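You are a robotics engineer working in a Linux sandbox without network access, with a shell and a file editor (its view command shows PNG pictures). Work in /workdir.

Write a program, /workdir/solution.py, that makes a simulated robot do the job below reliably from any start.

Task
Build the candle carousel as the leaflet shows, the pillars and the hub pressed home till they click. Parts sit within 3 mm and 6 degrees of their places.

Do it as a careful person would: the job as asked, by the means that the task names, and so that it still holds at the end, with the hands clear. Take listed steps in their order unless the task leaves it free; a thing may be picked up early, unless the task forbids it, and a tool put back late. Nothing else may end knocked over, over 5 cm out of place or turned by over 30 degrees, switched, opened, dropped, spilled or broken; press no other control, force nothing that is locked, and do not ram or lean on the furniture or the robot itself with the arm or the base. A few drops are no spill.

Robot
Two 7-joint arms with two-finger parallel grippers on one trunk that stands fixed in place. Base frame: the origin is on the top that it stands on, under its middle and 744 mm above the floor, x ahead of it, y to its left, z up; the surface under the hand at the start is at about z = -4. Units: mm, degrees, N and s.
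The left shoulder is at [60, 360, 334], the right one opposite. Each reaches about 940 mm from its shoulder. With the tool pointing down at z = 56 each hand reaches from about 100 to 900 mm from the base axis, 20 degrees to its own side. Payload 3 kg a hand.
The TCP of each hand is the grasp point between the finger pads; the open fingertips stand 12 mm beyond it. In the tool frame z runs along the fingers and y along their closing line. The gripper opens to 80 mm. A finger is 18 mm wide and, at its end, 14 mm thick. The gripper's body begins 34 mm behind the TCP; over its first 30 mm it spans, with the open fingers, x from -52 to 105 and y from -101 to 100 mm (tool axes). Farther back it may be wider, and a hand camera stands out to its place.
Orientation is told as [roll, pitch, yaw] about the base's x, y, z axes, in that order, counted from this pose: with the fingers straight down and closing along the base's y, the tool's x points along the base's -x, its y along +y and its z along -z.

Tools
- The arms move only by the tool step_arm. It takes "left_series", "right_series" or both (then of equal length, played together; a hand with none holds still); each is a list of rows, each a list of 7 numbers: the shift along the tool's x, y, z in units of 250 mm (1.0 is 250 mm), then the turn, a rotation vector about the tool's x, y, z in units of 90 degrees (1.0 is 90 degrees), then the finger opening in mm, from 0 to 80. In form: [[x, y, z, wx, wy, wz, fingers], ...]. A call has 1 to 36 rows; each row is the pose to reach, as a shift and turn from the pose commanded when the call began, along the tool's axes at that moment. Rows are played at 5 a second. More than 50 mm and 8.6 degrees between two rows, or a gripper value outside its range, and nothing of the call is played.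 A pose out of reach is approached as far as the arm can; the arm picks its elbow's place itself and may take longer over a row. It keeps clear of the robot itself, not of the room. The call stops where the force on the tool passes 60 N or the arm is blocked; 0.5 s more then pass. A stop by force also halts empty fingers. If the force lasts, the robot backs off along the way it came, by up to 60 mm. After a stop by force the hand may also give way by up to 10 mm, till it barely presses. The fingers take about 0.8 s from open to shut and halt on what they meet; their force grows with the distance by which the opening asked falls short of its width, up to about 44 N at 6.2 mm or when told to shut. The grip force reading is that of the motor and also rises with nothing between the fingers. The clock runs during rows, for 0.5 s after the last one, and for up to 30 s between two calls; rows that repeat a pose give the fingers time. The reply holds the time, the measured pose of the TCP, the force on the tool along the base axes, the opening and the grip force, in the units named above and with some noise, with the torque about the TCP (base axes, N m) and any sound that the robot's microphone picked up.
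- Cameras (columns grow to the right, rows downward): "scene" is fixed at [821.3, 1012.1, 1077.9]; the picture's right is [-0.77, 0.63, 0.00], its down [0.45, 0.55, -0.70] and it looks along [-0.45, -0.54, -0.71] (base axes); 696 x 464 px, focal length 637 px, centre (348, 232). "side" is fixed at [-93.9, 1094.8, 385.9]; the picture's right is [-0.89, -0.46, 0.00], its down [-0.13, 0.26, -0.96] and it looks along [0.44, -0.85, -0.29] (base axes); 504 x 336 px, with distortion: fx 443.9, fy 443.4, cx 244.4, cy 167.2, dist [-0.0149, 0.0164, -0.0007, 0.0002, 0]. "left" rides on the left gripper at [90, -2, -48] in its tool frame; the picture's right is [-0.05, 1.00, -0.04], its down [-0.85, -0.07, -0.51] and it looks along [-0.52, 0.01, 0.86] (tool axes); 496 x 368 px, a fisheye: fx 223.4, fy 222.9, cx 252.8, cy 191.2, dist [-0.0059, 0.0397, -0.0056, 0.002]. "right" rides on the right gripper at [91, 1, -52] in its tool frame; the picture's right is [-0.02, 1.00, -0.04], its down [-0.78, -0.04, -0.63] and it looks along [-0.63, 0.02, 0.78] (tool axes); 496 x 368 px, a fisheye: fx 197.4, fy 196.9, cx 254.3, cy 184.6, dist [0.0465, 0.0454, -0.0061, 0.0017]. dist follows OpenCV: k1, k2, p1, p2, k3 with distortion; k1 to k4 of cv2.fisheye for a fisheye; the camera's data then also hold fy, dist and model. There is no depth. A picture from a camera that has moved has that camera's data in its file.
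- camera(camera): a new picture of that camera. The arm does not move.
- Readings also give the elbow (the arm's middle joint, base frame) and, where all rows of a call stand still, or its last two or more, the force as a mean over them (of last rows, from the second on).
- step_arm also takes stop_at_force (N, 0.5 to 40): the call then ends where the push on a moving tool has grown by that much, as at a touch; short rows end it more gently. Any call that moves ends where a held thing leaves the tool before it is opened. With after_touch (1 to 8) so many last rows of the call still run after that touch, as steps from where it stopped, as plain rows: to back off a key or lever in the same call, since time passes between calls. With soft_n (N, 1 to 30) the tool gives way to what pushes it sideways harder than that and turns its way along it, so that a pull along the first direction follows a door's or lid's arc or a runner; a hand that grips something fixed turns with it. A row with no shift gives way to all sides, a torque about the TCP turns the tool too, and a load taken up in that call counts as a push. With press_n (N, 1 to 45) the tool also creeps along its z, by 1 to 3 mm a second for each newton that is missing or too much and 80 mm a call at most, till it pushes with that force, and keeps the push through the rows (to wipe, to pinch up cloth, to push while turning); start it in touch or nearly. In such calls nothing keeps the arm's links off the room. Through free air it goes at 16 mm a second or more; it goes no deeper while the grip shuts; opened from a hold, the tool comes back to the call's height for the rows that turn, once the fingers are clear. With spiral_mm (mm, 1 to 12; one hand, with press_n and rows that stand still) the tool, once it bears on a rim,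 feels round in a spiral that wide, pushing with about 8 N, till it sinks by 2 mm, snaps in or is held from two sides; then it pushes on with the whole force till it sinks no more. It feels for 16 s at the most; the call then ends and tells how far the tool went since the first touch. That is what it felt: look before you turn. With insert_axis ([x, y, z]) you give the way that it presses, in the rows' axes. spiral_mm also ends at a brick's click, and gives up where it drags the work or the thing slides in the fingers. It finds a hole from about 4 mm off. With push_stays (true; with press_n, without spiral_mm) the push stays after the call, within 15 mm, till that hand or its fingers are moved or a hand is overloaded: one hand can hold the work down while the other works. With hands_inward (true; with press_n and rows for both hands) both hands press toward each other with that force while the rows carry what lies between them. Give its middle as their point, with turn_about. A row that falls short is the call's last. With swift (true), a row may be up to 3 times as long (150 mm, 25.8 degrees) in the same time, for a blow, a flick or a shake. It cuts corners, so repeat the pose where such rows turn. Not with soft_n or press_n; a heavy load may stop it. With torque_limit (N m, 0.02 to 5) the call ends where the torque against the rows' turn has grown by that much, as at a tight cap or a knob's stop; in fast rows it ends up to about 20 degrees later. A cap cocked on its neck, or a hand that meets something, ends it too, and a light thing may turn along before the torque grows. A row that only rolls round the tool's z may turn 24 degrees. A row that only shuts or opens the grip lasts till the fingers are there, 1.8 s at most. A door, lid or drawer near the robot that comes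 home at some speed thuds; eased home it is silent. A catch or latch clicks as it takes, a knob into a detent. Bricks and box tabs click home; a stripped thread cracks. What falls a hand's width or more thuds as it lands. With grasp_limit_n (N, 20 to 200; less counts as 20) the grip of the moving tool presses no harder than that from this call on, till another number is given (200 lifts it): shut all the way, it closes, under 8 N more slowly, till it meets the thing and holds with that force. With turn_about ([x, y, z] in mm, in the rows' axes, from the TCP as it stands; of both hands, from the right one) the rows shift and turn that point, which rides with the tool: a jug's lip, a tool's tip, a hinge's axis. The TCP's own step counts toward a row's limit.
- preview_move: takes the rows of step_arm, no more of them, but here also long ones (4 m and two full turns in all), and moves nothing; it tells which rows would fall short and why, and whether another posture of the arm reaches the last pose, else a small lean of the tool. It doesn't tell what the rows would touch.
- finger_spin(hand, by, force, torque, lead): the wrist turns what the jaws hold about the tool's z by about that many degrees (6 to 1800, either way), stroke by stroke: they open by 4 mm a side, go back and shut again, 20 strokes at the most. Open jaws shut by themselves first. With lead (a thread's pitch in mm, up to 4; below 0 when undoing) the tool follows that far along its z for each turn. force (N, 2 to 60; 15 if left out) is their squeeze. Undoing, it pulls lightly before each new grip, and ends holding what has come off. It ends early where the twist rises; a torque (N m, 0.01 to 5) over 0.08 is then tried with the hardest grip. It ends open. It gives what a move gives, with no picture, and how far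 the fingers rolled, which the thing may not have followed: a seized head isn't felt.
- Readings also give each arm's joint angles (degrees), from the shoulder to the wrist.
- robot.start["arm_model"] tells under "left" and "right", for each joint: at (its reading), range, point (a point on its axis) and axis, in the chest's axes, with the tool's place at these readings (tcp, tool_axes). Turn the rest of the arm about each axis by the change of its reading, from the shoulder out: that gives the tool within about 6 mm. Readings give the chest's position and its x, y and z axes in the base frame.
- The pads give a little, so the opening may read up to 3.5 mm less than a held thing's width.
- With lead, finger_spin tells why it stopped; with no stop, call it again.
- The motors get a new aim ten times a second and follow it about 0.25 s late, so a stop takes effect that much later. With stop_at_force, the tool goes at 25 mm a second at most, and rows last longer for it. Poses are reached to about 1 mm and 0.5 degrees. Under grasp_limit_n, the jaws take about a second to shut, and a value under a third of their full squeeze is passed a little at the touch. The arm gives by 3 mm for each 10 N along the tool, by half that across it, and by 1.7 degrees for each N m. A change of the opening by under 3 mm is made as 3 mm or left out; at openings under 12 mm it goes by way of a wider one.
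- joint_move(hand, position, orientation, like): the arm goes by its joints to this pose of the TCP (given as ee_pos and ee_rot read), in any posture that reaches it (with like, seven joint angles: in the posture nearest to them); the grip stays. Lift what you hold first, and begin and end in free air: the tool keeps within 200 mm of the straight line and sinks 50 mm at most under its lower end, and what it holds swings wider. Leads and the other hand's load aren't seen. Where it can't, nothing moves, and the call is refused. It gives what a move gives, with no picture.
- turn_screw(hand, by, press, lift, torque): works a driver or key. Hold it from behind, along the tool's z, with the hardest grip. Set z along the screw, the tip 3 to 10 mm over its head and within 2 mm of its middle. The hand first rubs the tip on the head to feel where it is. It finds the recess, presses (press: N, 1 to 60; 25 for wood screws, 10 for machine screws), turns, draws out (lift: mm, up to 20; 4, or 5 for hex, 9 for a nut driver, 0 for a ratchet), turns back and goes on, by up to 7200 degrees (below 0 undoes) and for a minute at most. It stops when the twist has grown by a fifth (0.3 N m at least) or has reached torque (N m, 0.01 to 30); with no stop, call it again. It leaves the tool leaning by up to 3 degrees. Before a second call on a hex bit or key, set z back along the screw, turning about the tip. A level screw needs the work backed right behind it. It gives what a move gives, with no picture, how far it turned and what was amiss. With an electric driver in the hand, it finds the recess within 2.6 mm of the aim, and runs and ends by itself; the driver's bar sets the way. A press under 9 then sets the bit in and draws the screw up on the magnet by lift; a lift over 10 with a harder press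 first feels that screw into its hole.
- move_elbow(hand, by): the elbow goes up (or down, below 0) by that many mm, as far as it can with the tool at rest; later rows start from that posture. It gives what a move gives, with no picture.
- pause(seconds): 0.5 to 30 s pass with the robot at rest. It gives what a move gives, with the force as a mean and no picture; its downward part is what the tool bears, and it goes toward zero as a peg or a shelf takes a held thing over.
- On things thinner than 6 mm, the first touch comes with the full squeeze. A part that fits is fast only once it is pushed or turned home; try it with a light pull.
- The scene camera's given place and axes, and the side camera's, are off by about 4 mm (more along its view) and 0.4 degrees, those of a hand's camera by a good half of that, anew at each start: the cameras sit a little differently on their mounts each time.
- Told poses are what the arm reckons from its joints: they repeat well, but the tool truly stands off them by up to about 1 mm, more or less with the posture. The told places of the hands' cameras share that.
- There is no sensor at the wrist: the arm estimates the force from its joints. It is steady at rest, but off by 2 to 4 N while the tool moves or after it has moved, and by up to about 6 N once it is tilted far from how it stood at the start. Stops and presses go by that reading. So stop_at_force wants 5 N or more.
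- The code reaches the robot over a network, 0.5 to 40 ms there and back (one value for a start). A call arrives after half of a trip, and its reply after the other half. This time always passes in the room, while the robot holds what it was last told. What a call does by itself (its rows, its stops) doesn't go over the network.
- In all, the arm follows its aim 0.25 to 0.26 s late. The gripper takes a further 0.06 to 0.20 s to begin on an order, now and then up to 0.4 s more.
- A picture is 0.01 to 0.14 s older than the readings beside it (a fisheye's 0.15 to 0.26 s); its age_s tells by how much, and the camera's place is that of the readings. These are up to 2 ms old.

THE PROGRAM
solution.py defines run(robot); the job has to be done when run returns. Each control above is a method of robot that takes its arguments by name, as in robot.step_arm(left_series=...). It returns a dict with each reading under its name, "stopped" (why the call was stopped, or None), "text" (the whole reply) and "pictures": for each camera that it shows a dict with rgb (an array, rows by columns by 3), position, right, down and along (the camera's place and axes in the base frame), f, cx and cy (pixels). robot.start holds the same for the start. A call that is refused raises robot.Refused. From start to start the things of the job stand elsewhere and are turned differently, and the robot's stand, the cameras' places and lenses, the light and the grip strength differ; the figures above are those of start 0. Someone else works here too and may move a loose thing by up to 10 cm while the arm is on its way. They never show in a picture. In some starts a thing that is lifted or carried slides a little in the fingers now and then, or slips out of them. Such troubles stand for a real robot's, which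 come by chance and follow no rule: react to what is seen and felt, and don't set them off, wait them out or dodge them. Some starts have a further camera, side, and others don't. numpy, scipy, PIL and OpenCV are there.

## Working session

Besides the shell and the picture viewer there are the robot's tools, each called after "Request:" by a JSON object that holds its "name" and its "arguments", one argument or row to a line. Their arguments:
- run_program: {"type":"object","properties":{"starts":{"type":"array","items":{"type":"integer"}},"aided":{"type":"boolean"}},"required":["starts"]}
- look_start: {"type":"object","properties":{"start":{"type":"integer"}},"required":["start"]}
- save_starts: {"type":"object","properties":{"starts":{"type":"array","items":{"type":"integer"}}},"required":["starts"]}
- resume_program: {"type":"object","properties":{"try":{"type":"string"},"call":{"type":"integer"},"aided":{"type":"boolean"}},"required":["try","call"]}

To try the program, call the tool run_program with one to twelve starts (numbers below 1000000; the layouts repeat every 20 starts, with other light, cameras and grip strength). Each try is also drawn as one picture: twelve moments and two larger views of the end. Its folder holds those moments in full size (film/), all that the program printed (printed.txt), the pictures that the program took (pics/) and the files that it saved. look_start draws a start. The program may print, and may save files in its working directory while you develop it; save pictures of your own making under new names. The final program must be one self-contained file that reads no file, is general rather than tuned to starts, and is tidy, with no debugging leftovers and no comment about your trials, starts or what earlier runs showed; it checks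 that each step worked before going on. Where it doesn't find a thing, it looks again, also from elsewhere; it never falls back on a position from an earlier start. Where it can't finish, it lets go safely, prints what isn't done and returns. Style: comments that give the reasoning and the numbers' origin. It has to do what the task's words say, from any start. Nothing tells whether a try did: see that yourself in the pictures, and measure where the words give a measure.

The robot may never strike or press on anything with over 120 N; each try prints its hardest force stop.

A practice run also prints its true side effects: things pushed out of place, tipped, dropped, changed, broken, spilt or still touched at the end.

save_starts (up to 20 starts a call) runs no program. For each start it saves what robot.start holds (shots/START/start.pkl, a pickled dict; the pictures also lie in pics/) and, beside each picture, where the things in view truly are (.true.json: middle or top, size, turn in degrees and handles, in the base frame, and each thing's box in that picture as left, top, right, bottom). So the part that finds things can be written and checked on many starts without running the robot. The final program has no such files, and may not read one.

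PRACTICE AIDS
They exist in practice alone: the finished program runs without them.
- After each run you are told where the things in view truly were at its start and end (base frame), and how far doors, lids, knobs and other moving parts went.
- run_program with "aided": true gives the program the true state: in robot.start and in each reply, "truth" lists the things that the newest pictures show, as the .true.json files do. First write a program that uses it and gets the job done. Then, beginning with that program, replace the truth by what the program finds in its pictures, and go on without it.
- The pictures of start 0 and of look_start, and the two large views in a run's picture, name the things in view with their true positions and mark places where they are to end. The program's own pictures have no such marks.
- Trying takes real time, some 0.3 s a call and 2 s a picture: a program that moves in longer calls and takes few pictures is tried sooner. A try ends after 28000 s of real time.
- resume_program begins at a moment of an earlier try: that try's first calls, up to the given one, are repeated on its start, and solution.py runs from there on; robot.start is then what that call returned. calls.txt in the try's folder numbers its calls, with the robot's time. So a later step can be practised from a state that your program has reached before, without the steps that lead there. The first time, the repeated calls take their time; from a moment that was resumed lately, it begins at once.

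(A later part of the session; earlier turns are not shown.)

```bash
cd /workdir && cat src/d_solid.py src/e_parts.py
```

```text
# ---------------------------------------------------------------------------
# Shapes: the same solids give outlines to the cameras and clearances to the planner
# ---------------------------------------------------------------------------
# A colour is the point (ln(red / green), ln(blue / green)) of a balanced picture; it hardly moves with
# shading or exposure. A paint is a sector of that plane, which holds some 90% of its pixels:
# (direction, half angle, least and greatest distance from grey).
PAINTS = {
    "red": (-6, 25, 0.4, 3),
    "wood": (-61, 15, 0.2, 0.55),
    "brass": (-68, 16, 0.4, 3),
    "yellow": (-78, 11, 0.5, 3),
    "orange": (-55, 15, 0.35, 1.1),
    "green": (-138, 13, 0.35, 3),
    "tray": (-172, 14, 0.15, 0.6),
    "brown": (-28, 20, 0.15, 0.55),
    "print": (-40, 35, 0.15, 3),
    "steel": (0, 180, 1e-3, 0.35),
    "white": (0, 180, 1e-3, 0.13),
    "dark": (0, 180, 1e-3, 3),
}
PAINT = {name: index for index, name in enumerate(PAINTS)}
PAINT_TABLE = np.array(list(PAINTS.values()))


def turned(paint, profile, at=(0, 0)):
    """Cone frustums about an upright axis, from (radius, height) pairs that rise."""
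    return [("cone", (at[0], at[1], r0, z0, r1, z1, PAINT[paint]))
            for (r0, z0), (r1, z1) in zip(profile, profile[1:]) if z1 > z0]


def rod(paint, radius, z0, z1, at=(0, 0)):
    return turned(paint, [(radius, z0), (radius, z1)], at)


def hull(paint, corners):
    return [("hull", (np.array(corners, float), PAINT[paint]))]


def box(paint, xs, ys, zs, frame=np.eye(4)):
    return hull(paint, apply(frame, [(x, y, z) for x in xs for y in ys for z in zs]))


def spread(a, b, spacing):
    """Points between a and b, the ends left out, and the line's direction at each."""
    count = max(1, int(round(norm(b - a) / spacing)))
    return a + np.outer((np.arange(count) + 0.5) / count, b - a), np.tile(unit(b - a), (count, 1))


class Shape:
    """A union of painted frustums and convex hulls."""

    def __init__(self, solids, scale=1.0):
        self.cones = np.array([data for kind, data in solids if kind == "cone"], float).reshape(-1, 7)
        self.cones[:, :6] *= scale
        self.hulls, self.edges = [], []
        self.core = [spot for cone in self.cones for spot in self._core(*cone)]  # (point, paint) well inside
        for corners, paint in (data for kind, data in solids if kind == "hull"):
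            mesh = ConvexHull(corners * scale)
            self.core += [(0.4 * mesh.points.mean(0) + 0.6 * corner, paint) for corner in mesh.points[::3]]
            self.hulls.append((np.unique(mesh.equations.round(5), axis=0), paint))
            for face, others in enumerate(mesh.neighbors):
                for k, other in enumerate(others):
                    if face < other and mesh.equations[face, :3] @ mesh.equations[other, :3] < 0.999:
                        self.edges.append(mesh.points[np.delete(mesh.simplices[face], k)])
        self.rims = np.unique(np.vstack([self.cones[:, :4], self.cones[:, [0, 1, 4, 5]]]), axis=0)
        self.skin = self._skin()
        self.middle = (self.skin.min(0) + self.skin.max(0)) / 2
        self.radius = norm(self.skin - self.middle).max() + 3

    @staticmethod
    def _core(x, y, r0, z0, r1, z1, paint):
        if r1 > 20:
            return [(vec(x, y, 0) + polar(0.85 * r1, angle, z1), int(paint)) for angle in range(0, 360, 60)]
        return [(point, int(paint)) for point in spread(vec(x, y, z0), vec(x, y, z1), 15)[0]]

    @staticmethod
    def _ring(x, y, radius, z, spacing):
        count = 2 * max(3, int(np.pi * radius / spacing))
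        angle = np.arange(count) * 2 * np.pi / count
        c, s = np.cos(angle), np.sin(angle)
        return np.c_[x + radius * c, y + radius * s, z + 0 * c], np.c_[-s, c, 0 * c]

    def _skin(self):
        """Points about 6 mm apart on the edges and the round walls."""
        points = [np.vstack([a, b, spread(a, b, 6)[0]]) for a, b in self.edges]
        for x, y, r0, z0, r1, z1, _ in self.cones:
            for share in np.linspace(0, 1, 2 + int((z1 - z0) / 6)):
                points.append(self._ring(x, y, r0 + share * (r1 - r0), z0 + share * (z1 - z0), 6)[0])
        points = np.vstack(points)
        return points[np.unique(np.round(points / 2.5), axis=0, return_index=True)[1]]

    def creases(self, eye, spacing):
        """Points and tangents of all lines that may be an outline as seen from eye."""
        lines = [spread(a, b, spacing) for a, b in self.edges]
        lines += [self._ring(*rim, spacing) for rim in self.rims]
        for x, y, r0, z0, r1, z1, _ in self.cones:
            away = eye - vec(x, y, 0)
            cosine = (r0 + (r1 - r0) * (eye[2] - z0) / (z1 - z0)) / max(norm(away[:2]), 1e-6)
            if abs(cosine) < 1 and z1 - z0 > 1:
                for side in (-1, 1):
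                    angle = bearing(away) + side * np.degrees(np.arccos(cosine))
                    a, b = vec(x, y, 0) + polar(r0, angle, z0), vec(x, y, 0) + polar(r1, angle, z1)
                    shortening = norm(np.cross(unit(b - a), unit(a - eye)))
                    lines.append(spread(a, b, spacing / max(shortening, 0.1)))
        return np.vstack([line[0] for line in lines]), np.vstack([line[1] for line in lines])

    def cast(self, eye, rays):
        """How far each ray from eye goes till it meets the shape (inf if never), and the paint there."""
        depths, paints = [], []
        with np.errstate(all="ignore"):
            if len(self.cones):
                x, y, r0, z0, r1, z1, paint = self.cones.T[:, :, None]
                slope = (r1 - r0) / (z1 - z0)
                ox, oy, radius = eye[0] - x, eye[1] - y, r0 + slope * (eye[2] - z0)
                dx, dy, dz = rays.T
                a = dx * dx + dy * dy - (slope * dz) ** 2
                b = ox * dx + oy * dy - radius * slope * dz
                c = ox * ox + oy * oy - radius * radius
                ends = (z0 - eye[2]) / dz, (z1 - eye[2]) / dz
                enter, leave = np.maximum(np.minimum(*ends), 0), np.maximum(*ends)
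                depth = np.where(((a * enter + 2 * b) * enter + c <= 0) & (leave > 0), enter, np.inf)
                for sign in (-1, 1):
                    wall = (-b + sign * np.sqrt(b * b - a * c)) / a
                    depth = np.where((wall > enter) & (wall < leave) & (wall < depth), wall, depth)
                depths += list(depth)
                paints += list(paint[:, 0])
            for planes, paint in self.hulls:
                facing = planes[:, :3] @ rays.T
                reach = -(planes[:, :3] @ eye + planes[:, 3])[:, None] / facing
                enter = np.where(facing < 0, reach, 0).max(0)
                leave = np.where(facing >= 0, reach, np.inf).min(0)
                depths.append(np.where(enter < leave, enter, np.inf))
                paints.append(paint)
        depths = np.array(depths)
        return depths.min(0), np.array(paints, int)[depths.argmin(0)]

    def distance(self, points):
        """A lower bound of the points' distances from the shape; below 0 inside."""
        best = np.full(len(points), np.inf)
        for planes, _ in self.hulls:
            best = np.minimum(best, (planes[:, :3] @ points.T + planes[:, 3:]).max(0))
        for x, y, r0, z0, r1, z1, _ in self.cones:
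            radial = np.hypot(points[:, 0] - x, points[:, 1] - y) - max(r0, r1)
            best = np.minimum(best, np.maximum(radial, np.maximum(z0 - points[:, 2], points[:, 2] - z1)))
        return best



# The parts, measured in close pictures and brought to a base of 200 mm. Each has its origin in the
# middle of its foot. One factor, found from the base at each start, scales them all.
PILLAR_RING, CANDLE_RING, PEG_RING, VANE_RING = 74.0, 80.0, 35.0, 20.0
SPOTS = {"toadstool": ("red", 30), "bell": ("yellow", 150), "tree": ("green", 270)}
SHEET = pose((0, 0, 8), turn((0, 32.5, 0)))  # the leaflet leans back


def base_solids():
    solids = turned("wood", [(100, 14.8), (100, 17), (94.4, 22.5)]) + rod("brass", 8.8, 22.5, 46)
    for k in range(3):
        cup = polar(CANDLE_RING, 30 + 120 * k)
        solids += rod("red", 11.3, 22.5, 40, polar(PILLAR_RING, 90 + 120 * k))
        solids += rod("brass", 15.3, 22.5, 23.5, cup) + rod("brass", 10.4, 22.5, 38, cup)
    return solids


def disc_solids():
    solids = rod("white", 52, 0, 6.8) + rod("red", 8.6, 6.8, 34.5)
    for paint, angle in SPOTS.values():
        at = polar(PEG_RING, angle)
        solids += rod(paint, 12.1, 6.8, 7, at) + rod("brass", 2.5, 6.8, 16.5, at)
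    return solids


def crown_solids():
    solids = rod("red", 13.9, 0, 21)
    for angle in (90, 210, 330):
        solids += rod("red", 11.2, 0, 9, polar(PILLAR_RING, angle))
        solids += box("red", (0, PILLAR_RING), (-7.3, 7.3), (0.2, 8.7), upright((0, 0, 0), angle))
    return solids


def hub_solids():
    solids = rod("brass", 8.6, 0, 16) + turned("wood", [(24.7, 16), (29.1, 20.7), (29.1, 39.2)])
    for angle in range(0, 360, 60):
        solids += box("dark", (-4.6, 4.6), (-4.6, 4.6), (39.2, 39.3), upright(polar(VANE_RING, angle), angle))
    return solids


def vane_solids():
    """The blade points along x and is pitched about it."""
    blade = [(x, side * y, z) for x, y in ((32, 9.2), (86.2, 19.7), (90.7, 18), (93.8, 13.5))
             for side in (-1, 1) for z in (-1, 1)]
    return (box("wood", (-4, 4), (-4, 4), (0, 17.5)) + box("wood", (-5, 34.8), (-6, 6), (17.5, 31))
            + hull("orange", apply(pose((0, 0, 24.6), turn((30.4, 0, 0))), blade)))


def leaflet_solids():
    """An A3 sheet on its stand, with its boldest drawings as ellipses."""
    solids = box("white", (0, 5), (-207, 207), (0, 297), SHEET)
    angles = np.radians(np.arange(0, 360, 45))
    for y, z, wide, high in ((152, 211, 47, 28), (-119, 44, 35, 35), (29, 23, 23, 14), (-146, 136, 13, 12)):
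        solids += hull("print", apply(SHEET, [(x, y + wide * np.cos(a), z + high * np.sin(a))
                                              for a in angles for x in (-0.1, 0)]))
    return solids


FOOT = rod("wood", 11, 0, 14)
SOLIDS = {
    "leaflet": leaflet_solids(),
    "base": base_solids(),
    "spindle": turned("steel", [(1.3, 0), (3, 2.5), (3, 202), (2.2, 202), (2.2, 213), (0.8, 215)])
    + rod("brass", 7, 26.8, 30),
    "disc": disc_solids(),
    "bell": FOOT + turned("yellow", [(14.1, 13.5), (10.2, 25), (9.4, 34), (8.4, 38.5), (5, 45), (2.8, 45), (2.8, 50)]),
    "toadstool": FOOT + turned("white", [(7.4, 14), (6, 31)]) + turned("red", [(7, 31), (14, 33), (13.3, 39.7)])
    + turned("white", [(13.3, 39.7), (12, 42.2)]) + turned("red", [(12, 42.2), (6.7, 48)]),
    "tree": FOOT + turned("green", [(13.9, 13.7), (7, 29), (11.4, 29), (5.7, 44.5), (7.9, 44.5), (1.3, 62)]),
    "candle": turned("red", [(5.9, 0), (6.9, 1.5), (7, 66), (3.7, 72.2)]),
    "pillar": turned("wood", [(4.8, 0), (4.8, 16), (8.9, 16), (9, 26.6), (7.1, 32.5), (8.9, 37.6), (7.7, 45.7),
                              (8.6, 94.4), (7.5, 151), (8.9, 154.6), (8.9, 166.4)]) + rod("brass", 2.8, 166.4, 178),
    "crown": crown_solids(),
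    "hub": hub_solids(),
    "vane": vane_solids(),
}


def finger_shape(opening):
    """The fingers and the gripper's body as its camera sees them."""
    solids = hull("white", [(sx * x, sy * 103, z) for sx in (-1, 1) for sy in (-1, 1)
                            for x, z in ((16, -34), (21, -45), (22, -100))])
    for side in (-1, 1):
        def section(x, ys, z):
            return [(sx * x, side * (opening / 2 + y), z) for sx in (-1, 1) for y in ys]
        for paint, ys in (("dark", (0, 9.45)), ("white", (9.45, 14.5))):
            solids += hull(paint, section(8.65, ys, -5.85) + section(8.65, ys, 9) + section(6.65, ys, 11))
        solids += hull("white", section(8.65, (9.45, 14.5), -5.85) + section(10.5, (18, 26), -25))
        solids += hull("white", section(10.5, (8, 26), -24) + section(10.5, (8, 26), -36))
    return Shape(solids)


def hand_shape(opening, lens):
    """All that rides on the tool, for clearances; lens is the camera's place in the tool's frame."""
    solids = hull("white", [(sx * x, sy * y, z) for sx in (-1, 1) for sy in (-1, 1)
                            for x, y, z in ((16, 102, -34), (21, 104, -45), (23, 104, -92), (20, 95, -102))])
    for side in (-1, 1):
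        def section(x, ys, z):
            return [(sx * x, side * (opening / 2 + y), z) for sx in (-1, 1) for y in ys]
        solids += hull("white", section(9, (0, 14.5), -6) + section(9, (0, 14.5), 10) + section(7, (0, 14.5), 12))
        solids += hull("white", section(9, (6, 14.5), -6) + section(10.5, (6, 26), -25) + section(10.5, (6, 26), -34))
    solids += box("dark", (-52, -20), (-20, 20), (-90, -45))  # a box on the gripper's back
    solids += hull("dark", [lens + (x, y, z) for x, z in ((-16, -5), (4, 8), (25, -16), (5, -32)) for y in (-14, 14)])
    solids += hull("dark", [end + (0, y, z) for end in (vec(25, 0, -94), lens + (-6, 0, -19))
                            for y in (-6, 6) for z in (-6, 6)])  # the camera's stalk
    solids += rod("white", 33, -112, -90) + rod("white", 46, -190, -112)  # flange and wrist
    solids += box("dark", (40, 88), (-18, 18), (-150, -116), upright((0, 0, 0), -135))  # the wrist's handle
    return Shape(solids)
```

```bash
cd /workdir && cat src/f_vision.py
```

```text
# ---------------------------------------------------------------------------
# Seeing: a shape's outline is laid over the pictures and moved onto the edges there
# ---------------------------------------------------------------------------
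def tints(rgb):
    """ln(red / green), ln(blue / green) and ln(brightness); the 8 counts calm the grain in the dark."""
    logs = np.log(np.maximum(rgb, 0) + 8)
    return np.stack([logs[..., 0] - logs[..., 1], logs[..., 2] - logs[..., 1],
                     (logs[..., 0] + logs[..., 1]) / 2], -1)


def likeness(tint, paint):
    """From 0 to 1: how well a tint agrees with a paint."""
    hue, half_angle, least, greatest = np.moveaxis(PAINT_TABLE[paint], -1, 0)
    strength = np.hypot(tint[..., 0], tint[..., 1]) + 1e-3
    off_hue = np.abs(wrap(np.degrees(np.arctan2(tint[..., 1], tint[..., 0])) - hue)) - half_angle
    misfit = ((np.maximum(off_hue, 0) / 10) ** 2 + (np.maximum(1 - strength / least, 0) / 0.35) ** 2
              + (np.maximum(strength - greatest, 0) / 0.12) ** 2)
    return 1 / (1 + misfit ** 2)


def edge_likeness(inner, outer, paint):
    """From 0 to 1: how much it looks as if this paint ended between two tints."""
    step = inner - outer
    contrast = np.sqrt(step[..., 0] ** 2 + step[..., 1] ** 2 + 0.3 * step[..., 2] ** 2)
    contrast = np.where(paint == PAINT["dark"], -0.5 * step[..., 2], contrast)
    contrast = np.where(paint == PAINT["steel"], 2 * contrast, contrast)
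    contrast = np.where((paint == PAINT["white"]) & (step[..., 2] < -0.2), 0, contrast)
    return likeness(inner, paint) * np.clip((contrast - 0.04) / 0.25, 0, 1)


def white_balance(rgb):
    """Gains that turn the commonest near-grey, which is the table's, into grey."""
    tint = tints(rgb[::3, ::3].reshape(-1, 3).astype(float))
    tint = tint[(tint[:, 2] > np.log(50)) & (tint[:, 2] < np.log(240)), :2]
    grey = np.zeros(2)
    for window in (0.3, 0.2, 0.15, 0.1, 0.07, 0.07):
        grey = np.median(tint[norm(tint - grey) < window], axis=0)
    return np.exp(-vec(grey[0], 0, grey[1]))


def camera_pose(picture):
    axes = np.array([picture["right"], picture["down"], picture["along"]], float).T
    return pose(picture["position"], Rotation.from_matrix(axes).as_matrix())


class Camera:
    """A hand's camera: where it is told to sit on the tool, and where it is found to sit."""

    def __init__(self, picture, tool):
        self.told = inverse(tool) @ camera_pose(picture)
        self.mount = self.told.copy()
        self.gains = np.ones(3)
        self.focal = vec(picture["f"], picture["fy"])
        self.centre = vec(picture["cx"], picture["cy"]) - 0.5  # told from the corner of the first pixel
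        self.dist = np.array(picture["dist"], float)

    def pixels(self, points):
        """OpenCV's fisheye model, for points in the camera's frame."""
        off_axis = np.hypot(points[..., 0], points[..., 1]) + 1e-9
        angle = np.arctan2(off_axis, points[..., 2])
        bent = angle * np.polyval([*self.dist[::-1], 1], angle * angle)
        return self.centre + self.focal * points[..., :2] * (bent / off_axis)[..., None]


class View:
    """One picture of a hand's camera, with the hand as it stood."""

    def __init__(self, camera, picture, opening):
        self.camera = camera
        self.tool = camera_pose(picture) @ inverse(camera.told)
        self.rgb = (picture["rgb"] * camera.gains).astype(np.float32)
        self.tint = tints(cv2.GaussianBlur(self.rgb, (0, 0), 0.6)).astype(np.float32)
        self.hand = finger_shape(opening)
        self.load = []  # (shape, pose) of what the hand held
        self._patches = {}

    @property
    def frame(self):
        return self.tool @ self.camera.mount

    @property
    def eye(self):
        return self.frame[:3, 3]

    def pixels(self, points):
        return self.camera.pixels(apply(inverse(self.frame), points))

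    def shows(self, pixels):
        """Whether pixels lie in the picture and in the lens's circle, which is about as wide."""
        height, width = self.rgb.shape[:2]
        return ((pixels > 4).all(-1) & (pixels < (width - 5, height - 5)).all(-1)
                & (norm(pixels - self.camera.centre) < 0.475 * width))

    @staticmethod
    def sample(image, pixels):
        grid = pixels.reshape(len(pixels), -1, 2).astype(np.float32)
        values = cv2.remap(image, grid, None, cv2.INTER_LINEAR, borderMode=cv2.BORDER_REPLICATE)
        return values.reshape(*pixels.shape[:-1], *image.shape[2:])

    def patches(self, paint):
        """A picture that is high where this paint stands out from what is around it."""
        if paint not in self._patches:
            like = likeness(self.tint, paint).astype(np.float32)
            if paint in (PAINT["steel"], PAINT["dark"]):
                # Neither has a colour of its own: they are thin things darker than their ground.
                ground = cv2.morphologyEx(self.tint[..., 2], cv2.MORPH_CLOSE, np.ones((11, 11)))
                like *= np.clip((ground - self.tint[..., 2]) / 0.25, 0, 1)
            self._patches[paint] = cv2.GaussianBlur(like, (0, 0), 1.2) - 0.6 * cv2.blur(like, (41, 41))
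        return self._patches[paint]

    def cast(self, shape, T, points):
        """Depth and paint at which the rays toward these points meet a shape."""
        eye = apply(inverse(T), self.eye)
        rays = unit(points.reshape(-1, 3) - self.eye) @ T[:3, :3]
        depth, paint = np.full(len(rays), np.inf), np.full(len(rays), -1)
        near = norm(np.cross(rays, shape.middle - eye)) < shape.radius
        if near.any():
            depth[near], paint[near] = shape.cast(eye, rays[near])
        paint[np.isinf(depth)] = -1
        return depth.reshape(points.shape[:-1]), paint.reshape(points.shape[:-1])


class Outline:
    """The points of a shape at which a view should show one of its paints ending."""

    def __init__(self, view, shape, T, others=(), spacing=2.5, offset=np.eye(4)):
        """The shape stands at T @ offset, the points are kept in T's frame; others may hide some."""
        self.view = view
        T = T @ offset
        eye = apply(inverse(T), view.eye)
        focal = view.camera.focal[0]
        local, tangent = shape.creases(eye, spacing * max(norm(eye - shape.middle), 60) / focal)
        points, tangent = apply(T, local), tangent @ T[:3, :3].T
        distance = norm(points - view.eye)
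        # One pixel across the line; rays at these many pixels tell the paints on its two sides.
        across = unit(np.cross(tangent, points - view.eye)) * (distance / focal)[:, None]
        probes = points + vec(-1.5, -0.1, 0.1, 1.5)[:, None, None] * across
        depth, paint = view.cast(shape, T, probes)
        on_line = np.abs(depth[1:3] - distance) < 4
        # Of two paints, the nearer or the more telling one counts as the inside.
        flip = on_line[1] & (~on_line[0] | np.isin(paint[1], (PAINT["wood"], PAINT["white"])))
        keep = on_line.any(0) & (depth[1:3].min(0) > distance - 4) & (paint[1] != paint[2])
        keep &= (paint[0] == paint[1]) & (paint[2] == paint[3])
        self.whole = max(keep.sum(), 1)
        keep &= view.shows(view.pixels(points))
        probes = points[keep] + vec(-3, 3)[:, None, None] * across[keep]
        free = np.ones(keep.sum(), bool)
        for other, place in [(view.hand, view.tool), *others]:
            free &= view.cast(other, place, probes)[0].min(0, initial=np.inf) > distance[keep] - 3
        keep[keep] = free
        self.points = apply(offset, local[keep])
        self.outward = (np.where(flip[:, None], -across, across) @ T[:3, :3] @ offset[:3, :3].T)[keep]
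        self.paint = np.where(flip, paint[2], paint[1])[keep]

    def scores(self, poses, reach=1.5, count=90):
        """For each pose, the summed likeness of the outline's points, and how many were used."""
        chosen = np.unique(np.linspace(0, len(self.points) - 1, min(count, len(self.points))).astype(int))
        if not len(chosen):
            return np.zeros(len(poses)), 0
        sides = self.points[chosen] + vec(-reach, reach)[:, None, None] * self.outward[chosen]
        seen = inverse(self.view.frame) @ poses
        points = np.einsum("pij,snj->psni", seen[:, :3, :3], sides) + seen[:, None, None, :3, 3]
        tint = View.sample(self.view.tint, self.view.camera.pixels(points))
        return edge_likeness(tint[:, 0], tint[:, 1], self.paint[chosen]).sum(1), len(chosen)

    def find_edges(self, T, reach):
        """Looks up to reach pixels across the outline at pose T for the edge that belongs to it."""
        pixels = self.view.pixels(apply(T, self.points))
        self.normal = unit(self.view.pixels(apply(T, self.points + self.outward)) - pixels)
        along = self.normal[:, ::-1] * (1, -1)
        steps = np.arange(-reach - 2, reach + 2.1, 0.5)
        grid = pixels[:, None] + steps[:, None] * self.normal[:, None]
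        rgb = sum(View.sample(self.view.rgb, grid + k * along[:, None]) for k in (-1, 0, 1)) / 3
        tint = tints(rgb)
        change = ndimage.gaussian_filter1d(rgb, 1.3, axis=1, order=1)
        # Shadows and shading change all channels alike, so a change of hue counts more.
        slope = norm(change - 0.5 * change.mean(-1, keepdims=True))
        before, here, after = slope[:, 3:-5], slope[:, 4:-4], slope[:, 5:-3]
        like = edge_likeness(tint[:, 1:-7], tint[:, 8:], self.paint[:, None])
        merit = like * np.sqrt(here) * (here >= before) * (here > after)
        merit *= 1 - 0.4 * (steps[4:-4] / reach) ** 2
        best = np.arange(len(merit)), merit.argmax(1)
        bend = np.minimum(before[best] - 2 * here[best] + after[best], -1e-6)
        offset = steps[4:-4][best[1]] + 0.25 * np.clip((before[best] - after[best]) / bend, -1, 1)
        self.edges = pixels + offset[:, None] * self.normal
        self.trust = like[best] * (merit[best] > 0)

    def misses(self, T):
        return ((self.view.pixels(apply(T, self.points)) - self.edges) * self.normal).sum(1)


def least_misses(misses, trust, start, reach):
    """Robust Gauss-Newton. The unknowns are scaled so that 1 is what each is expected to be off by."""
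    x = np.array(start, float)
    for width in (reach, reach / 2, reach / 3, reach / 4):
        now = misses(x)
        J = np.array([(misses(x + 0.01 * step) - now) / 0.01 for step in np.eye(len(x))]).T
        weight = trust / (1 + (now / max(width, 0.6)) ** 2) ** 2
        x -= np.linalg.solve(J.T @ (weight[:, None] * J) + np.eye(len(x)), J.T @ (weight * now) + x)
    return x


def nudged(T, change, about):
    """T shifted by change[:3] and turned by change[3:], both in the frame about."""
    return about @ pose(change[:3], turn(change[3:])) @ inverse(about) @ T


class Sighting:
    """A pose fitted to some views. agreement: the share of the visible outline that lies on edges."""

    def __init__(self, members, views, guess, doubt, others=(), about=None, start=None, reach=4.0, in_hand=False):
        """members: (shape, offset) pairs that move as one. start: a better first pose than guess.

        doubt: by how many mm and degrees guess may be off, along the axes of the frame about.
        reach: how many mm from the first outline its edges are sought. in_hand: poses are in the tool's frame.
        """
        about = pose(guess[:3, 3]) if about is None else about
        # The seventh unknown: blur makes all of an outline seem up to a third of a pixel wider or thinner.
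        doubt = np.maximum(vec(*doubt, 0.3), 1e-4)
        x = np.zeros(7)
        if start is not None:
            lead = inverse(about) @ start @ inverse(guess) @ about
            x[:6] = np.r_[lead[:3, 3], turn_of(lead[:3, :3])] / doubt[:6]

        def place(x, view):
            T = nudged(guess, (x * doubt)[:6], about)
            return view.tool @ T if in_hand else T

        def misses(x):
            places = {view: place(x, view) for view in views}
            return np.concatenate([line.misses(places[line.view]) for line in lines]) + x[6] * doubt[6]

        self.pose, self.agreement, self.count, self.visible, self.lines = guess, 0.0, 0, 0.0, []
        for share in (1, 0.6, 0.3) if reach < 5 else (1, 0.7, 0.4, 0.15):
            lines = [Outline(view, shape, place(x, view), [*others, *([] if in_hand else view.load)], offset=offset)
                     for view in views for shape, offset in members]
            self.visible = max((len(line.points) / line.whole for line in lines[::len(members)]), default=0)
            lines = [line for line in lines if len(line.points)]
            if not lines:
                return
            for line in lines:
                T = place(x, line.view)
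                distance = norm(apply(T, line.points.mean(0)) - line.view.eye)
                pixels = np.clip(round(share * reach * line.view.camera.focal[0] / distance), 2, 14)
                line.find_edges(T, pixels)
            trust = np.concatenate([line.trust for line in lines])
            x = least_misses(misses, trust, x, pixels)
        self.pose, self.lines, self.count = nudged(guess, (x * doubt)[:6], about), lines, len(trust)
        self.agreement = (np.minimum(trust / 0.3, 1) * (np.abs(misses(x)) < 1.3)).sum() / (len(trust) + 3)


def calibrate(camera, views, shape, guess, size_doubt, others=()):
    """Corrects the camera's mount from views of the base, which stands level, and of the fingers.

    The fingers fix the camera's place on the tool, the base its axes; the views' distances
    from each other give the base's size. Returns the base's pose and that size factor.
    """
    # The mount is said to be off by a good 2 mm, more along the view, and by 0.2 degrees.
    doubt = vec(3, 3, 5, 0.3, 0.3, 0.3, 20, 20, 20, 10, size_doubt)

    def settle(x):
        change = x * doubt
        camera.mount = camera.told @ pose(change[:3], turn(change[3:6]))
        T = pose(guess[:3, 3] + change[6:9], turn(UP * change[9]) @ guess[:3, :3])
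        return T, 1 + change[10]

    def misses(x):
        T, size = settle(x)
        grown = T @ np.diag([size, size, size, 1])
        return np.concatenate([line.misses(grown) for line in lines]
                              + [line.misses(line.view.tool) for line in pads])

    lead = inverse(camera.told) @ camera.mount
    x = np.r_[lead[:3, 3], turn_of(lead[:3, :3]), np.zeros(5)] / doubt
    for reach in (6, 4, 2.5, 2):
        T, size = settle(x)
        lines = [line for line in (Outline(view, shape, T, others) for view in views) if len(line.points)]
        pads = [pad_outline(view) for view in views]
        for line in lines:
            line.find_edges(T @ np.diag([size, size, size, 1]), reach)
        for line in pads:
            line.find_edges(line.view.tool, min(reach, 3))
        x = least_misses(misses, np.concatenate([line.trust for line in lines + pads]), x, reach)
    return settle(x)


def pad_outline(view):
    """The outline of the black pads, without their grooved inner faces."""
    line = Outline(view, view.hand, view.tool, spacing=1.5)
    dark = line.paint == PAINT["dark"]
    keep = dark & (np.abs(line.points[:, 1]) > np.abs(line.points[dark, 1]).min() + 1.5)
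    line.points, line.outward, line.paint = line.points[keep], line.outward[keep], line.paint[keep]
    return line


def grid(*ranges):
    return np.stack(np.meshgrid(*ranges, indexing="ij"), -1).reshape(-1, len(ranges)).astype(float)


def moved_copies(T, shifts):
    poses = np.tile(T, (len(shifts), 1, 1))
    poses[:, :3, 3] += shifts
    return poses


def find_pads(camera, views):
    """A first correction of the camera's place on the tool: the shift that puts the pads right."""
    for span, reach in ((9.0, 3.0), (1.8, 1.5)):
        shifts = grid(*[np.linspace(-span, span, 13)] * 3)
        score = sum(pad_outline(view).scores(view.tool @ moved_copies(np.eye(4), shifts), reach)[0]
                    for view in views)
        camera.mount = shifted(camera.mount, -shifts[score > 0.98 * score.max()].mean(0))



def likely_places(shape, views, stances, centre, radius):
    """Poses near centre at which the views show the shape's paints, the likeliest first.

    Each of the stances, poses over the origin, is tried at every point of a 3 mm grid.
    """
    step = 3.0 if shape.radius < 200 else 9.0
    ticks = np.arange(-radius - shape.radius, radius + shape.radius, step)
    cells = (grid(ticks, ticks, [0]) + vec(*centre[:2], 0)).reshape(len(ticks), -1, 3)
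    sights, layers = {}, {}

    def layer(height, paint):
        if height not in sights:
            pixels = [view.pixels(cells + height * UP) for view in views]
            weights = np.array([view.shows(at) * (300 / norm(cells - view.eye)) ** 4
                                for view, at in zip(views, pixels)])
            sights[height] = list(zip(views, pixels, weights / (weights.sum(0) + 0.05)))
        if (height, paint) not in layers:
            layers[height, paint] = sum(weight * View.sample(view.patches(paint), at)
                                        for view, at, weight in sights[height]).astype(np.float32)
        return layers[height, paint]

    best, which = np.zeros(cells.shape[:2]), np.zeros(cells.shape[:2], int)
    for index, stance in enumerate(stances):
        score = 0
        for point, paint in shape.core:
            x, y, z = apply(stance, point)
            score = score + np.roll(layer(5 * round(z / 5), paint), (round(-x / step), round(-y / step)), (0, 1))
        which[score > best] = index
        best = np.maximum(best, score)
    peaks = (best == ndimage.maximum_filter(best, 7)) & (best > 0.1 * len(shape.core))
    peaks &= norm(cells[..., :2] - centre[:2]) < radius
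    return [shifted(stances[which[peaks][k]], cells[peaks][k]) for k in np.argsort(-best[peaks])[:200]]
```

```bash
cd /workdir && cat src/g_world.py src/h_arm.py
```

```text
# ---------------------------------------------------------------------------
# What is known of the table: every thing's pose, found in pictures
# ---------------------------------------------------------------------------
TRAY_FLOOR = 4.8  # above the table
# How many there are of each. They are sought in this order: the bold ones explain their colours first.
COUNTS = {"base": 1, "disc": 1, "crown": 1, "hub": 1, "vane": 6, "pillar": 3, "tree": 1, "candle": 3,
          "toadstool": 1, "bell": 1, "spindle": 1, "leaflet": 1}
# After this turn about its axis a thing looks the same. The others are round.
PERIODS = {"base": 120, "crown": 120, "hub": 60, "disc": 360, "vane": 360, "leaflet": 360}
SEEN = 0.55  # things that are there agree with their outline by 0.7 or more, look-alikes by under 0.5


class Thing:
    """It lies loose (no parent), is held (an arm) or is mounted on another thing."""

    def __init__(self, kind, shape, T):
        self.kind, self.shape = kind, shape
        self.parent, self.local, self.seat = None, T, None

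    @property
    def pose(self):
        return self.local if self.parent is None else self.parent.pose @ self.local

    @pose.setter
    def pose(self, T):
        self.local = T if self.parent is None else inverse(self.parent.pose) @ T

    @property
    def middle(self):
        return apply(self.pose, self.shape.middle)

    def attach(self, parent, seat=None):
        T = self.pose
        self.parent, self.seat = parent, seat
        self.pose = T

    def rides_on(self, other):
        return self is other or (isinstance(self.parent, Thing) and self.parent.rides_on(other))


def nearest(views, point, count=3):
    shown = [view for view in views if view.shows(view.pixels(point))]
    return sorted(shown, key=lambda view: norm(view.eye - point))[:count]


class World:
    def __init__(self):
        self.things = []
        self.table = -4.0  # as the task says; the base then tells it better
        self.resize(0.96)

    def resize(self, scale):
        self.scale = scale
        self.shapes = {kind: Shape(solids, 1 if kind == "leaflet" else scale) for kind, solids in SOLIDS.items()}
        for thing in self.things:
            thing.shape = self.shapes[thing.kind]

    def all(self, kind):
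        return [thing for thing in self.things if thing.kind == kind]

    def the(self, kind):
        if not self.all(kind):
            raise Failed(f"the {kind} was not found")
        return self.all(kind)[0]

    def resting(self, without=()):
        """The things that no hand holds."""
        return [thing for thing in self.things
                if thing not in without and (thing.parent is None or isinstance(thing.parent, Thing))]

    def solids(self, without=()):
        return [(thing.shape, thing.pose) for thing in self.resting(without)]

    def obstacles(self, without=()):
        """Balls (x, y, z, radius) that cover the things."""
        balls = [np.zeros((0, 4))]
        steadied = any(crown.seat for crown in self.all("crown"))
        for thing in self.resting(without):
            points, radius = thing.shape.skin, 0
            if thing.kind == "leaflet":
                points, radius = apply(SHEET, grid([0], range(-207, 208, 18), range(0, 300, 17))), 8
            elif thing.kind == "spindle" and thing.seat and not steadied:
                radius = 0.03 * points[:, 2]  # it wobbles in its bearing by about 2 degrees
            balls.append(np.c_[apply(thing.pose, points), np.zeros(len(points)) + radius])
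        return np.vstack(balls)

    def stances(self, kind):
        """The poses, over the origin, in which this kind of thing is laid out."""
        foot = {"base": 0, "leaflet": 0, "crown": 11, "vane": 13.2}.get(kind, TRAY_FLOOR)  # on rests, in a rack
        lean = {"spindle": 2.5, "vane": 2}.get(kind, 0)  # the play in their holes
        if kind == "leaflet":
            yaws = range(-24, 25, 4)
        elif kind in PERIODS:
            yaws = range(0, PERIODS[kind], 10 if kind in ("disc", "hub") else 6)
        else:
            yaws = range(0, 360, 30) if lean else [0]
        return [pose(UP * (self.table + foot), turn(UP * yaw) @ turn((0, lean, 0))) for yaw in yaws]

    def sight_loose(self, kind, views, guess, without=(), reach=5.0):
        shape = self.shapes[kind]
        middle = apply(guess, shape.middle)
        doubt = (6, 6, 3, 3, 3, 10)
        if kind == "leaflet":
            doubt, reach = (15, 15, 3, 1, 1, 6), 3 * reach
        elif kind == "crown":  # it often lies askew, on a rest or the tray's rim
            doubt, reach = (6, 6, 6, 8, 8, 10), 1.6 * reach
        elif kind == "base":
            doubt = (6, 6, 3, 0, 0, 10)
        views = nearest(views, middle, 6 if kind == "leaflet" else 3)
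        return Sighting([(shape, np.eye(4))], views, guess, doubt, self.solids(without), pose(middle), reach=reach)

    def is_free(self, shape, T, without=()):
        """Whether a shape can be at T without reaching into a known thing."""
        for other, place in self.solids(without):
            if norm(apply(place, other.middle) - apply(T, shape.middle)) < other.radius + shape.radius:
                for a, b, into in ((shape, other, inverse(place) @ T), (other, shape, inverse(T) @ place)):
                    if b.distance(apply(into, [point for point, _ in a.core])).min() < -1:
                        return False
        return True

    def search(self, kind, views, centre, radius, count=1, without=(), stances=None):
        """Up to count poses near centre at which a thing of this kind is seen that isn't known yet."""
        shape, found, tried = self.shapes[kind], [], 0
        for guess in likely_places(shape, views, stances or self.stances(kind), centre, radius):
            if not self.is_free(shape, guess, without):
                continue
            seen = self.sight_loose(kind, views, guess, without)
            if 0.3 < seen.agreement < 0.8:
                seen = self.sight_loose(kind, views, seen.pose, without)
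            if seen.agreement > SEEN and self.is_free(shape, seen.pose, without):
                found.append(seen)
            found.sort(key=lambda seen: -seen.agreement)
            middles = [apply(seen.pose, shape.middle) for seen in found]
            found = [seen for k, seen in enumerate(found)
                     if all(norm(middles[k] - better) > (30 if kind == "vane" else 12) for better in middles[:k])]
            tried += 1
            if tried > 20 + count or sum(seen.agreement > 0.75 for seen in found) >= count:
                break
        return [seen.pose for seen in found[:count]]

    def add_missing(self, views, kinds=COUNTS):
        """Seeks all over the table what hasn't been found yet; tells whether all is known then."""
        for kind in kinds:
            missing = COUNTS[kind] - len(self.all(kind))
            if missing:
                # The leaflet stands behind the base; the parts lie anywhere within the arms' reach.
                area = (self.the("base").middle + (330, 0, 0), 260) if kind == "leaflet" else (vec(350, 0, 0), 760)
                self.things += [Thing(kind, self.shapes[kind], T) for T in self.search(kind, views, *area, missing)]
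        return all(len(self.all(kind)) == COUNTS[kind] for kind in kinds)

    def is_gone(self, thing, view):
        """Whether the view shows plainly that a thing is no longer where it was."""
        if norm(thing.middle - view.eye) > 420:
            return False
        line = Outline(view, thing.shape, thing.pose, self.solids([thing]) + view.load)
        if len(line.points) < max(15, 0.4 * line.whole):
            return False
        scores, count = line.scores(moved_copies(thing.pose, grid(range(-4, 5), range(-4, 5), [0])), count=50)
        return scores.max() < 0.3 * count

    def sight_mounted(self, thing, views):
        """The base, or a part on it, together with the parts that are fixed to that one."""
        fixed = [other for other in self.things
                 if other.parent is thing and (thing.kind != "base" or other.kind == "pillar")]
        members = [(thing.shape, np.eye(4))] + [(other.shape, other.local) for other in fixed]
        others, guess = self.solids([thing, *fixed]), thing.pose
        if thing.kind == "base":
            return Sighting(members, views, guess, (6, 6, 0.1, 0, 0, 5), others, reach=5)
        if thing.kind in ("disc", "hub"):  # they spin freely, so every turn is tried
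            guess = thing.seat.pose
            poses = np.array([guess @ upright((0, 0, 0), yaw) for yaw in range(0, 360, 3)])
            score = np.zeros(len(poses))
            for view in views:
                for shape, offset in members:
                    for point, paint in shape.core:
                        at = view.pixels(poses[:, :3, :3] @ apply(offset, point) + poses[:, :3, 3])
                        score += view.shows(at) * View.sample(view.patches(paint), at)
            guess = poses[score.argmax()]
        doubt = (1.5, 1.5, 0.7, 1.5, 1.5, 6) if thing.kind in ("disc", "hub") else (1.5, 1.5, 2, 2, 2, 4)
        return Sighting(members, views, guess, doubt, others, reach=5)


# ---------------------------------------------------------------------------
# An arm: its readings, its clearance from things, and moves that keep that clearance
# ---------------------------------------------------------------------------
CAMERA_POST = np.array([(20, 0, 40, 65), (-20, 0, 200, 45), (-60, 0, 360, 45)], float)  # between the shoulders
TRAVEL_GAP = 22  # kept from everything on the way, where the path is known less well than at its ends


class Slipped(Failed):
    """The part has left the fingers."""


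class Arm:
    def __init__(self, robot, name, world):
        self.robot, self.name, self.world = robot, name, world
        self.side = 1 if name == "left" else -1
        self.other = None
        start = robot.start
        chest = pose(start["chest position"], np.array(start["chest axes"], float).T)
        self.chain = Chain(start["arm_model"][name], chest)
        self.read(start)
        self.opening = 80.0
        self.camera = Camera(start["pictures"][name], self.pose)
        self._hands = {}

    def read(self, reply):
        axes = Rotation.from_euler("xyz", reply[self.name + "_ee_rot"], degrees=True).as_matrix()
        self.pose = pose(reply[self.name + "_ee_pos"], axes @ FINGERS_DOWN)
        self.joints = vec(*reply[self.name + "_joint angles"])
        self.force = vec(*reply[self.name + "_wrist_force"])
        self.width = reply[self.name + "_gripper_width"]

    def call(self, control, **arguments):
        try:
            reply = getattr(self.robot, control)(**arguments)
        except self.robot.Refused as refusal:
            raise Failed(f"{control} was refused: {refusal}") from None
        self.read(reply)
        self.other.read(reply)
        # The thinnest part, the spindle, reads 3.5 mm or more.
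        if self.held and self.width < 2:
            raise Slipped(f"the {self.held.kind} left the fingers")
        return reply

    @property
    def held(self):
        return next((thing for thing in self.world.things if thing.parent is self), None)

    def look(self):
        self.call("pause", seconds=0.5)  # a picture is up to 0.26 s older than its readings
        view = View(self.camera, self.robot.camera(camera=self.name)["pictures"][self.name], self.width)
        view.load = [(self.held.shape, self.held.pose)] if self.held else []
        return view

    def line(self, goal, speed=150.0, dwell=0, **options):
        """Moves straight to goal at speed (mm/s), then stands for dwell rows. Returns the reply."""
        step = inverse(self.pose) @ goal
        shift, rotvec = step[:3, 3], turn_of(step[:3, :3])
        count = int(np.clip(np.ceil(max(5 * norm(shift) / speed, norm(rotvec) / 8)), 1, 36 - dwell))
        shares = [*np.arange(1, count + 1) / count] + [1] * dwell
        rows = [np.r_[share * shift / 250, share * rotvec / 90, self.opening].tolist() for share in shares]
        return self.call("step_arm", **{self.name + "_series": rows}, **options)

    def move(self, goal, speed=150.0):
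        """A straight move through free air."""
        stopped = self.line(goal, speed)["stopped"]
        if stopped:
            self.call("pause", seconds=1)  # emptied fingers need this long to show it
            raise Failed(f"the {self.name} arm stopped: {stopped}")

    def feel(self, goal, speed=25.0, force=7.0):
        """A slow straight move that ends at a touch; tells whether there was one."""
        return bool(self.line(goal, speed, stop_at_force=force)["stopped"])

    def grip(self, opening, **options):
        self.opening = float(np.clip(opening, 0, 80))
        self.line(self.pose, dwell=1, **options)

    def hand(self, opening):
        key = round(opening), *self.camera.mount[:3, 3].round()
        if key not in self._hands:
            self._hands[key] = hand_shape(key[0], vec(*key[1:]))
        return self._hands[key]

    def links(self, joints):
        """Balls that cover the forearm and the wrist, and the tool's pose."""
        tool, points, axes = self.chain.forward(joints)
        elbow, wrist, cheek = points[3], points[4], points[4] - 75 * axes[5]
        balls = [(*elbow, 85), (*wrist, 75), (*cheek, 62), (*apply(tool, (0, 0, -215)), 62)]
        return np.array(balls + [(*(elbow + share * (cheek - elbow)), 70) for share in (0.25, 0.5, 0.75)]), tool

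    def surroundings(self, without=()):
        """Balls that cover all that this arm must keep off: things, the post, the shoulders, the other arm."""
        columns = [(*arm.chain.shoulder[:2], z, radius) for arm in (self, self.other)
                   for z, radius in ((30, 85), (110, 75), (190, 75), (arm.chain.shoulder[2], 100))]
        hand = apply(self.other.pose, self.other.hand(80).skin[::6])
        return np.vstack([self.world.obstacles(without), CAMERA_POST, columns,
                          self.other.links(self.other.joints)[0], np.c_[hand, np.full(len(hand), 30)]])

    def gap(self, shape, T, balls):
        """How far a shape at T stays from the balls and from the trays' floor."""
        near = balls[norm(balls[:, :3] - apply(T, shape.middle)) - balls[:, 3] < shape.radius + 30]
        floor = apply(T, shape.skin)[:, 2].min() - self.world.table - TRAY_FLOOR
        return (shape.distance(apply(inverse(T), near[:, :3])) - near[:, 3]).min(initial=floor)

    def link_gap(self, joints, balls):
        return min((norm(balls[:, :3] - link[:3]) - balls[:, 3]).min(initial=link[2] - self.world.table) - link[3]
                   for link in self.links(joints)[0])

    def is_clear(self, joints, balls):
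        tool = self.chain.forward(joints)[0]
        return (self.gap(self.hand(self.width), tool, balls) > TRAVEL_GAP and self.link_gap(joints, balls) > 5
                and not (self.held and self.gap(self.held.shape, tool @ self.held.local, balls) < TRAVEL_GAP))

    def ways_up(self, joints, balls):
        """Postures straight above this one that are clear of everything, as (rise, joints)."""
        tool, found = self.chain.forward(joints)[0], []
        for rise in (0, 40, 80, 130, 190, 250, 320):
            joints = self.chain.solve(shifted(tool, UP * rise), joints) if rise else joints
            if joints is None:
                break
            if self.is_clear(joints, balls):
                found.append((rise, joints))
        return found

    def route(self, goal, postures):
        """The lowest way to goal: (rise here, rise there, the posture there), or None."""
        balls = self.surroundings()
        exits = self.ways_up(self.joints, balls)
        for posture in postures:
            pairs = [(here, there) for there in self.ways_up(posture, balls) for here in exits]
            for (rise, first), (drop, last) in sorted(pairs, key=lambda pair: np.hypot(pair[0][0], pair[1][0])):
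                shares = np.linspace(0, 1, 3 + int(np.abs((last - first) * (2, 2, 2, 2, 1, 1, 0.5)).max() / 4))
                if all(self.is_clear(first + share * (last - first), balls) for share in [*shares[3::4], *shares]):
                    return rise, drop, last
        return None

    def travel(self, goal, posture=None):
        """Rises as far as needed, crosses over by the joints and comes straight down to goal."""
        way = self.route(goal, self.chain.postures(goal) if posture is None else [posture])
        if way is None:
            raise Failed(f"the {self.name} arm has no free way to {goal[:3, 3].round()}")
        rise, _, last = way
        if rise:
            self.move(shifted(self.pose, UP * rise))
        # Short legs keep the robot's own path close to the one that was checked.
        first = self.joints
        legs = 1 + int(np.abs((last - first) * (1, 1, 1, 1, 1, 1, 0.5)).max() / 80)
        for leg in range(1, legs + 1):
            joints = first + (last - first) * leg / legs
            T = self.chain.forward(joints)[0]
            angles = Rotation.from_matrix(T[:3, :3] @ FINGERS_DOWN).as_euler("xyz", degrees=True)
            reply = self.call("joint_move", hand=self.name, position=T[:3, 3].tolist(),
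                              orientation=angles.tolist(), like=joints.tolist())
            if reply["stopped"]:
                self.call("pause", seconds=1)
                raise Failed(f"the {self.name} arm stopped: {reply['stopped']}")
        if norm(goal[:3, 3] - self.pose[:3, 3]) > 3:
            self.move(goal)

    def park(self):
        """Makes room for the other arm: high up, far out on its own side."""
        goal = pose((330, 620 * self.side, 430), tool_axes(40 * self.side))
        if norm(goal[:3, 3] - self.pose[:3, 3]) > 30:
            self.travel(goal)

    def viewpoint(self, eye, yaw, tilt):
        """The tool's pose that brings the camera to eye."""
        axes = tool_axes(yaw, tilt)
        return pose(eye - axes @ self.camera.mount[:3, 3], axes)

    def look_from(self, choices):
        """A view from the first of these tool poses that can be reached, else None."""
        for goal in choices:
            balls = self.surroundings()
            postures = [joints for joints in self.chain.postures(goal) if self.is_clear(joints, balls)]
            if postures and self.route(goal, postures[:1]):
                self.travel(goal, postures[0])
                return self.look()
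        return None

    def look_around(self, point, distance=260.0, sides=(-50, 50)):
        """Views of a point from above, one from each side (degrees off the line from the shoulder)."""
        heading, views = bearing(point - self.chain.shoulder), []
        for side in sides:
            # Along this ray of the tool's frame the camera looks well past the fingers.
            ray = unit(vec(-0.4, 0, 1))
            choices = (self.viewpoint(point - far * (tool_axes(heading + yaw, tilt) @ ray), heading + yaw, tilt)
                       for far in (distance, distance + 70, distance + 150)
                       for yaw, tilt in ((side, 0), (1.7 * side, 0), (side, 15), (side / 2, 40)))
            views.append(self.look_from(choices))
        return [view for view in views if view]
```

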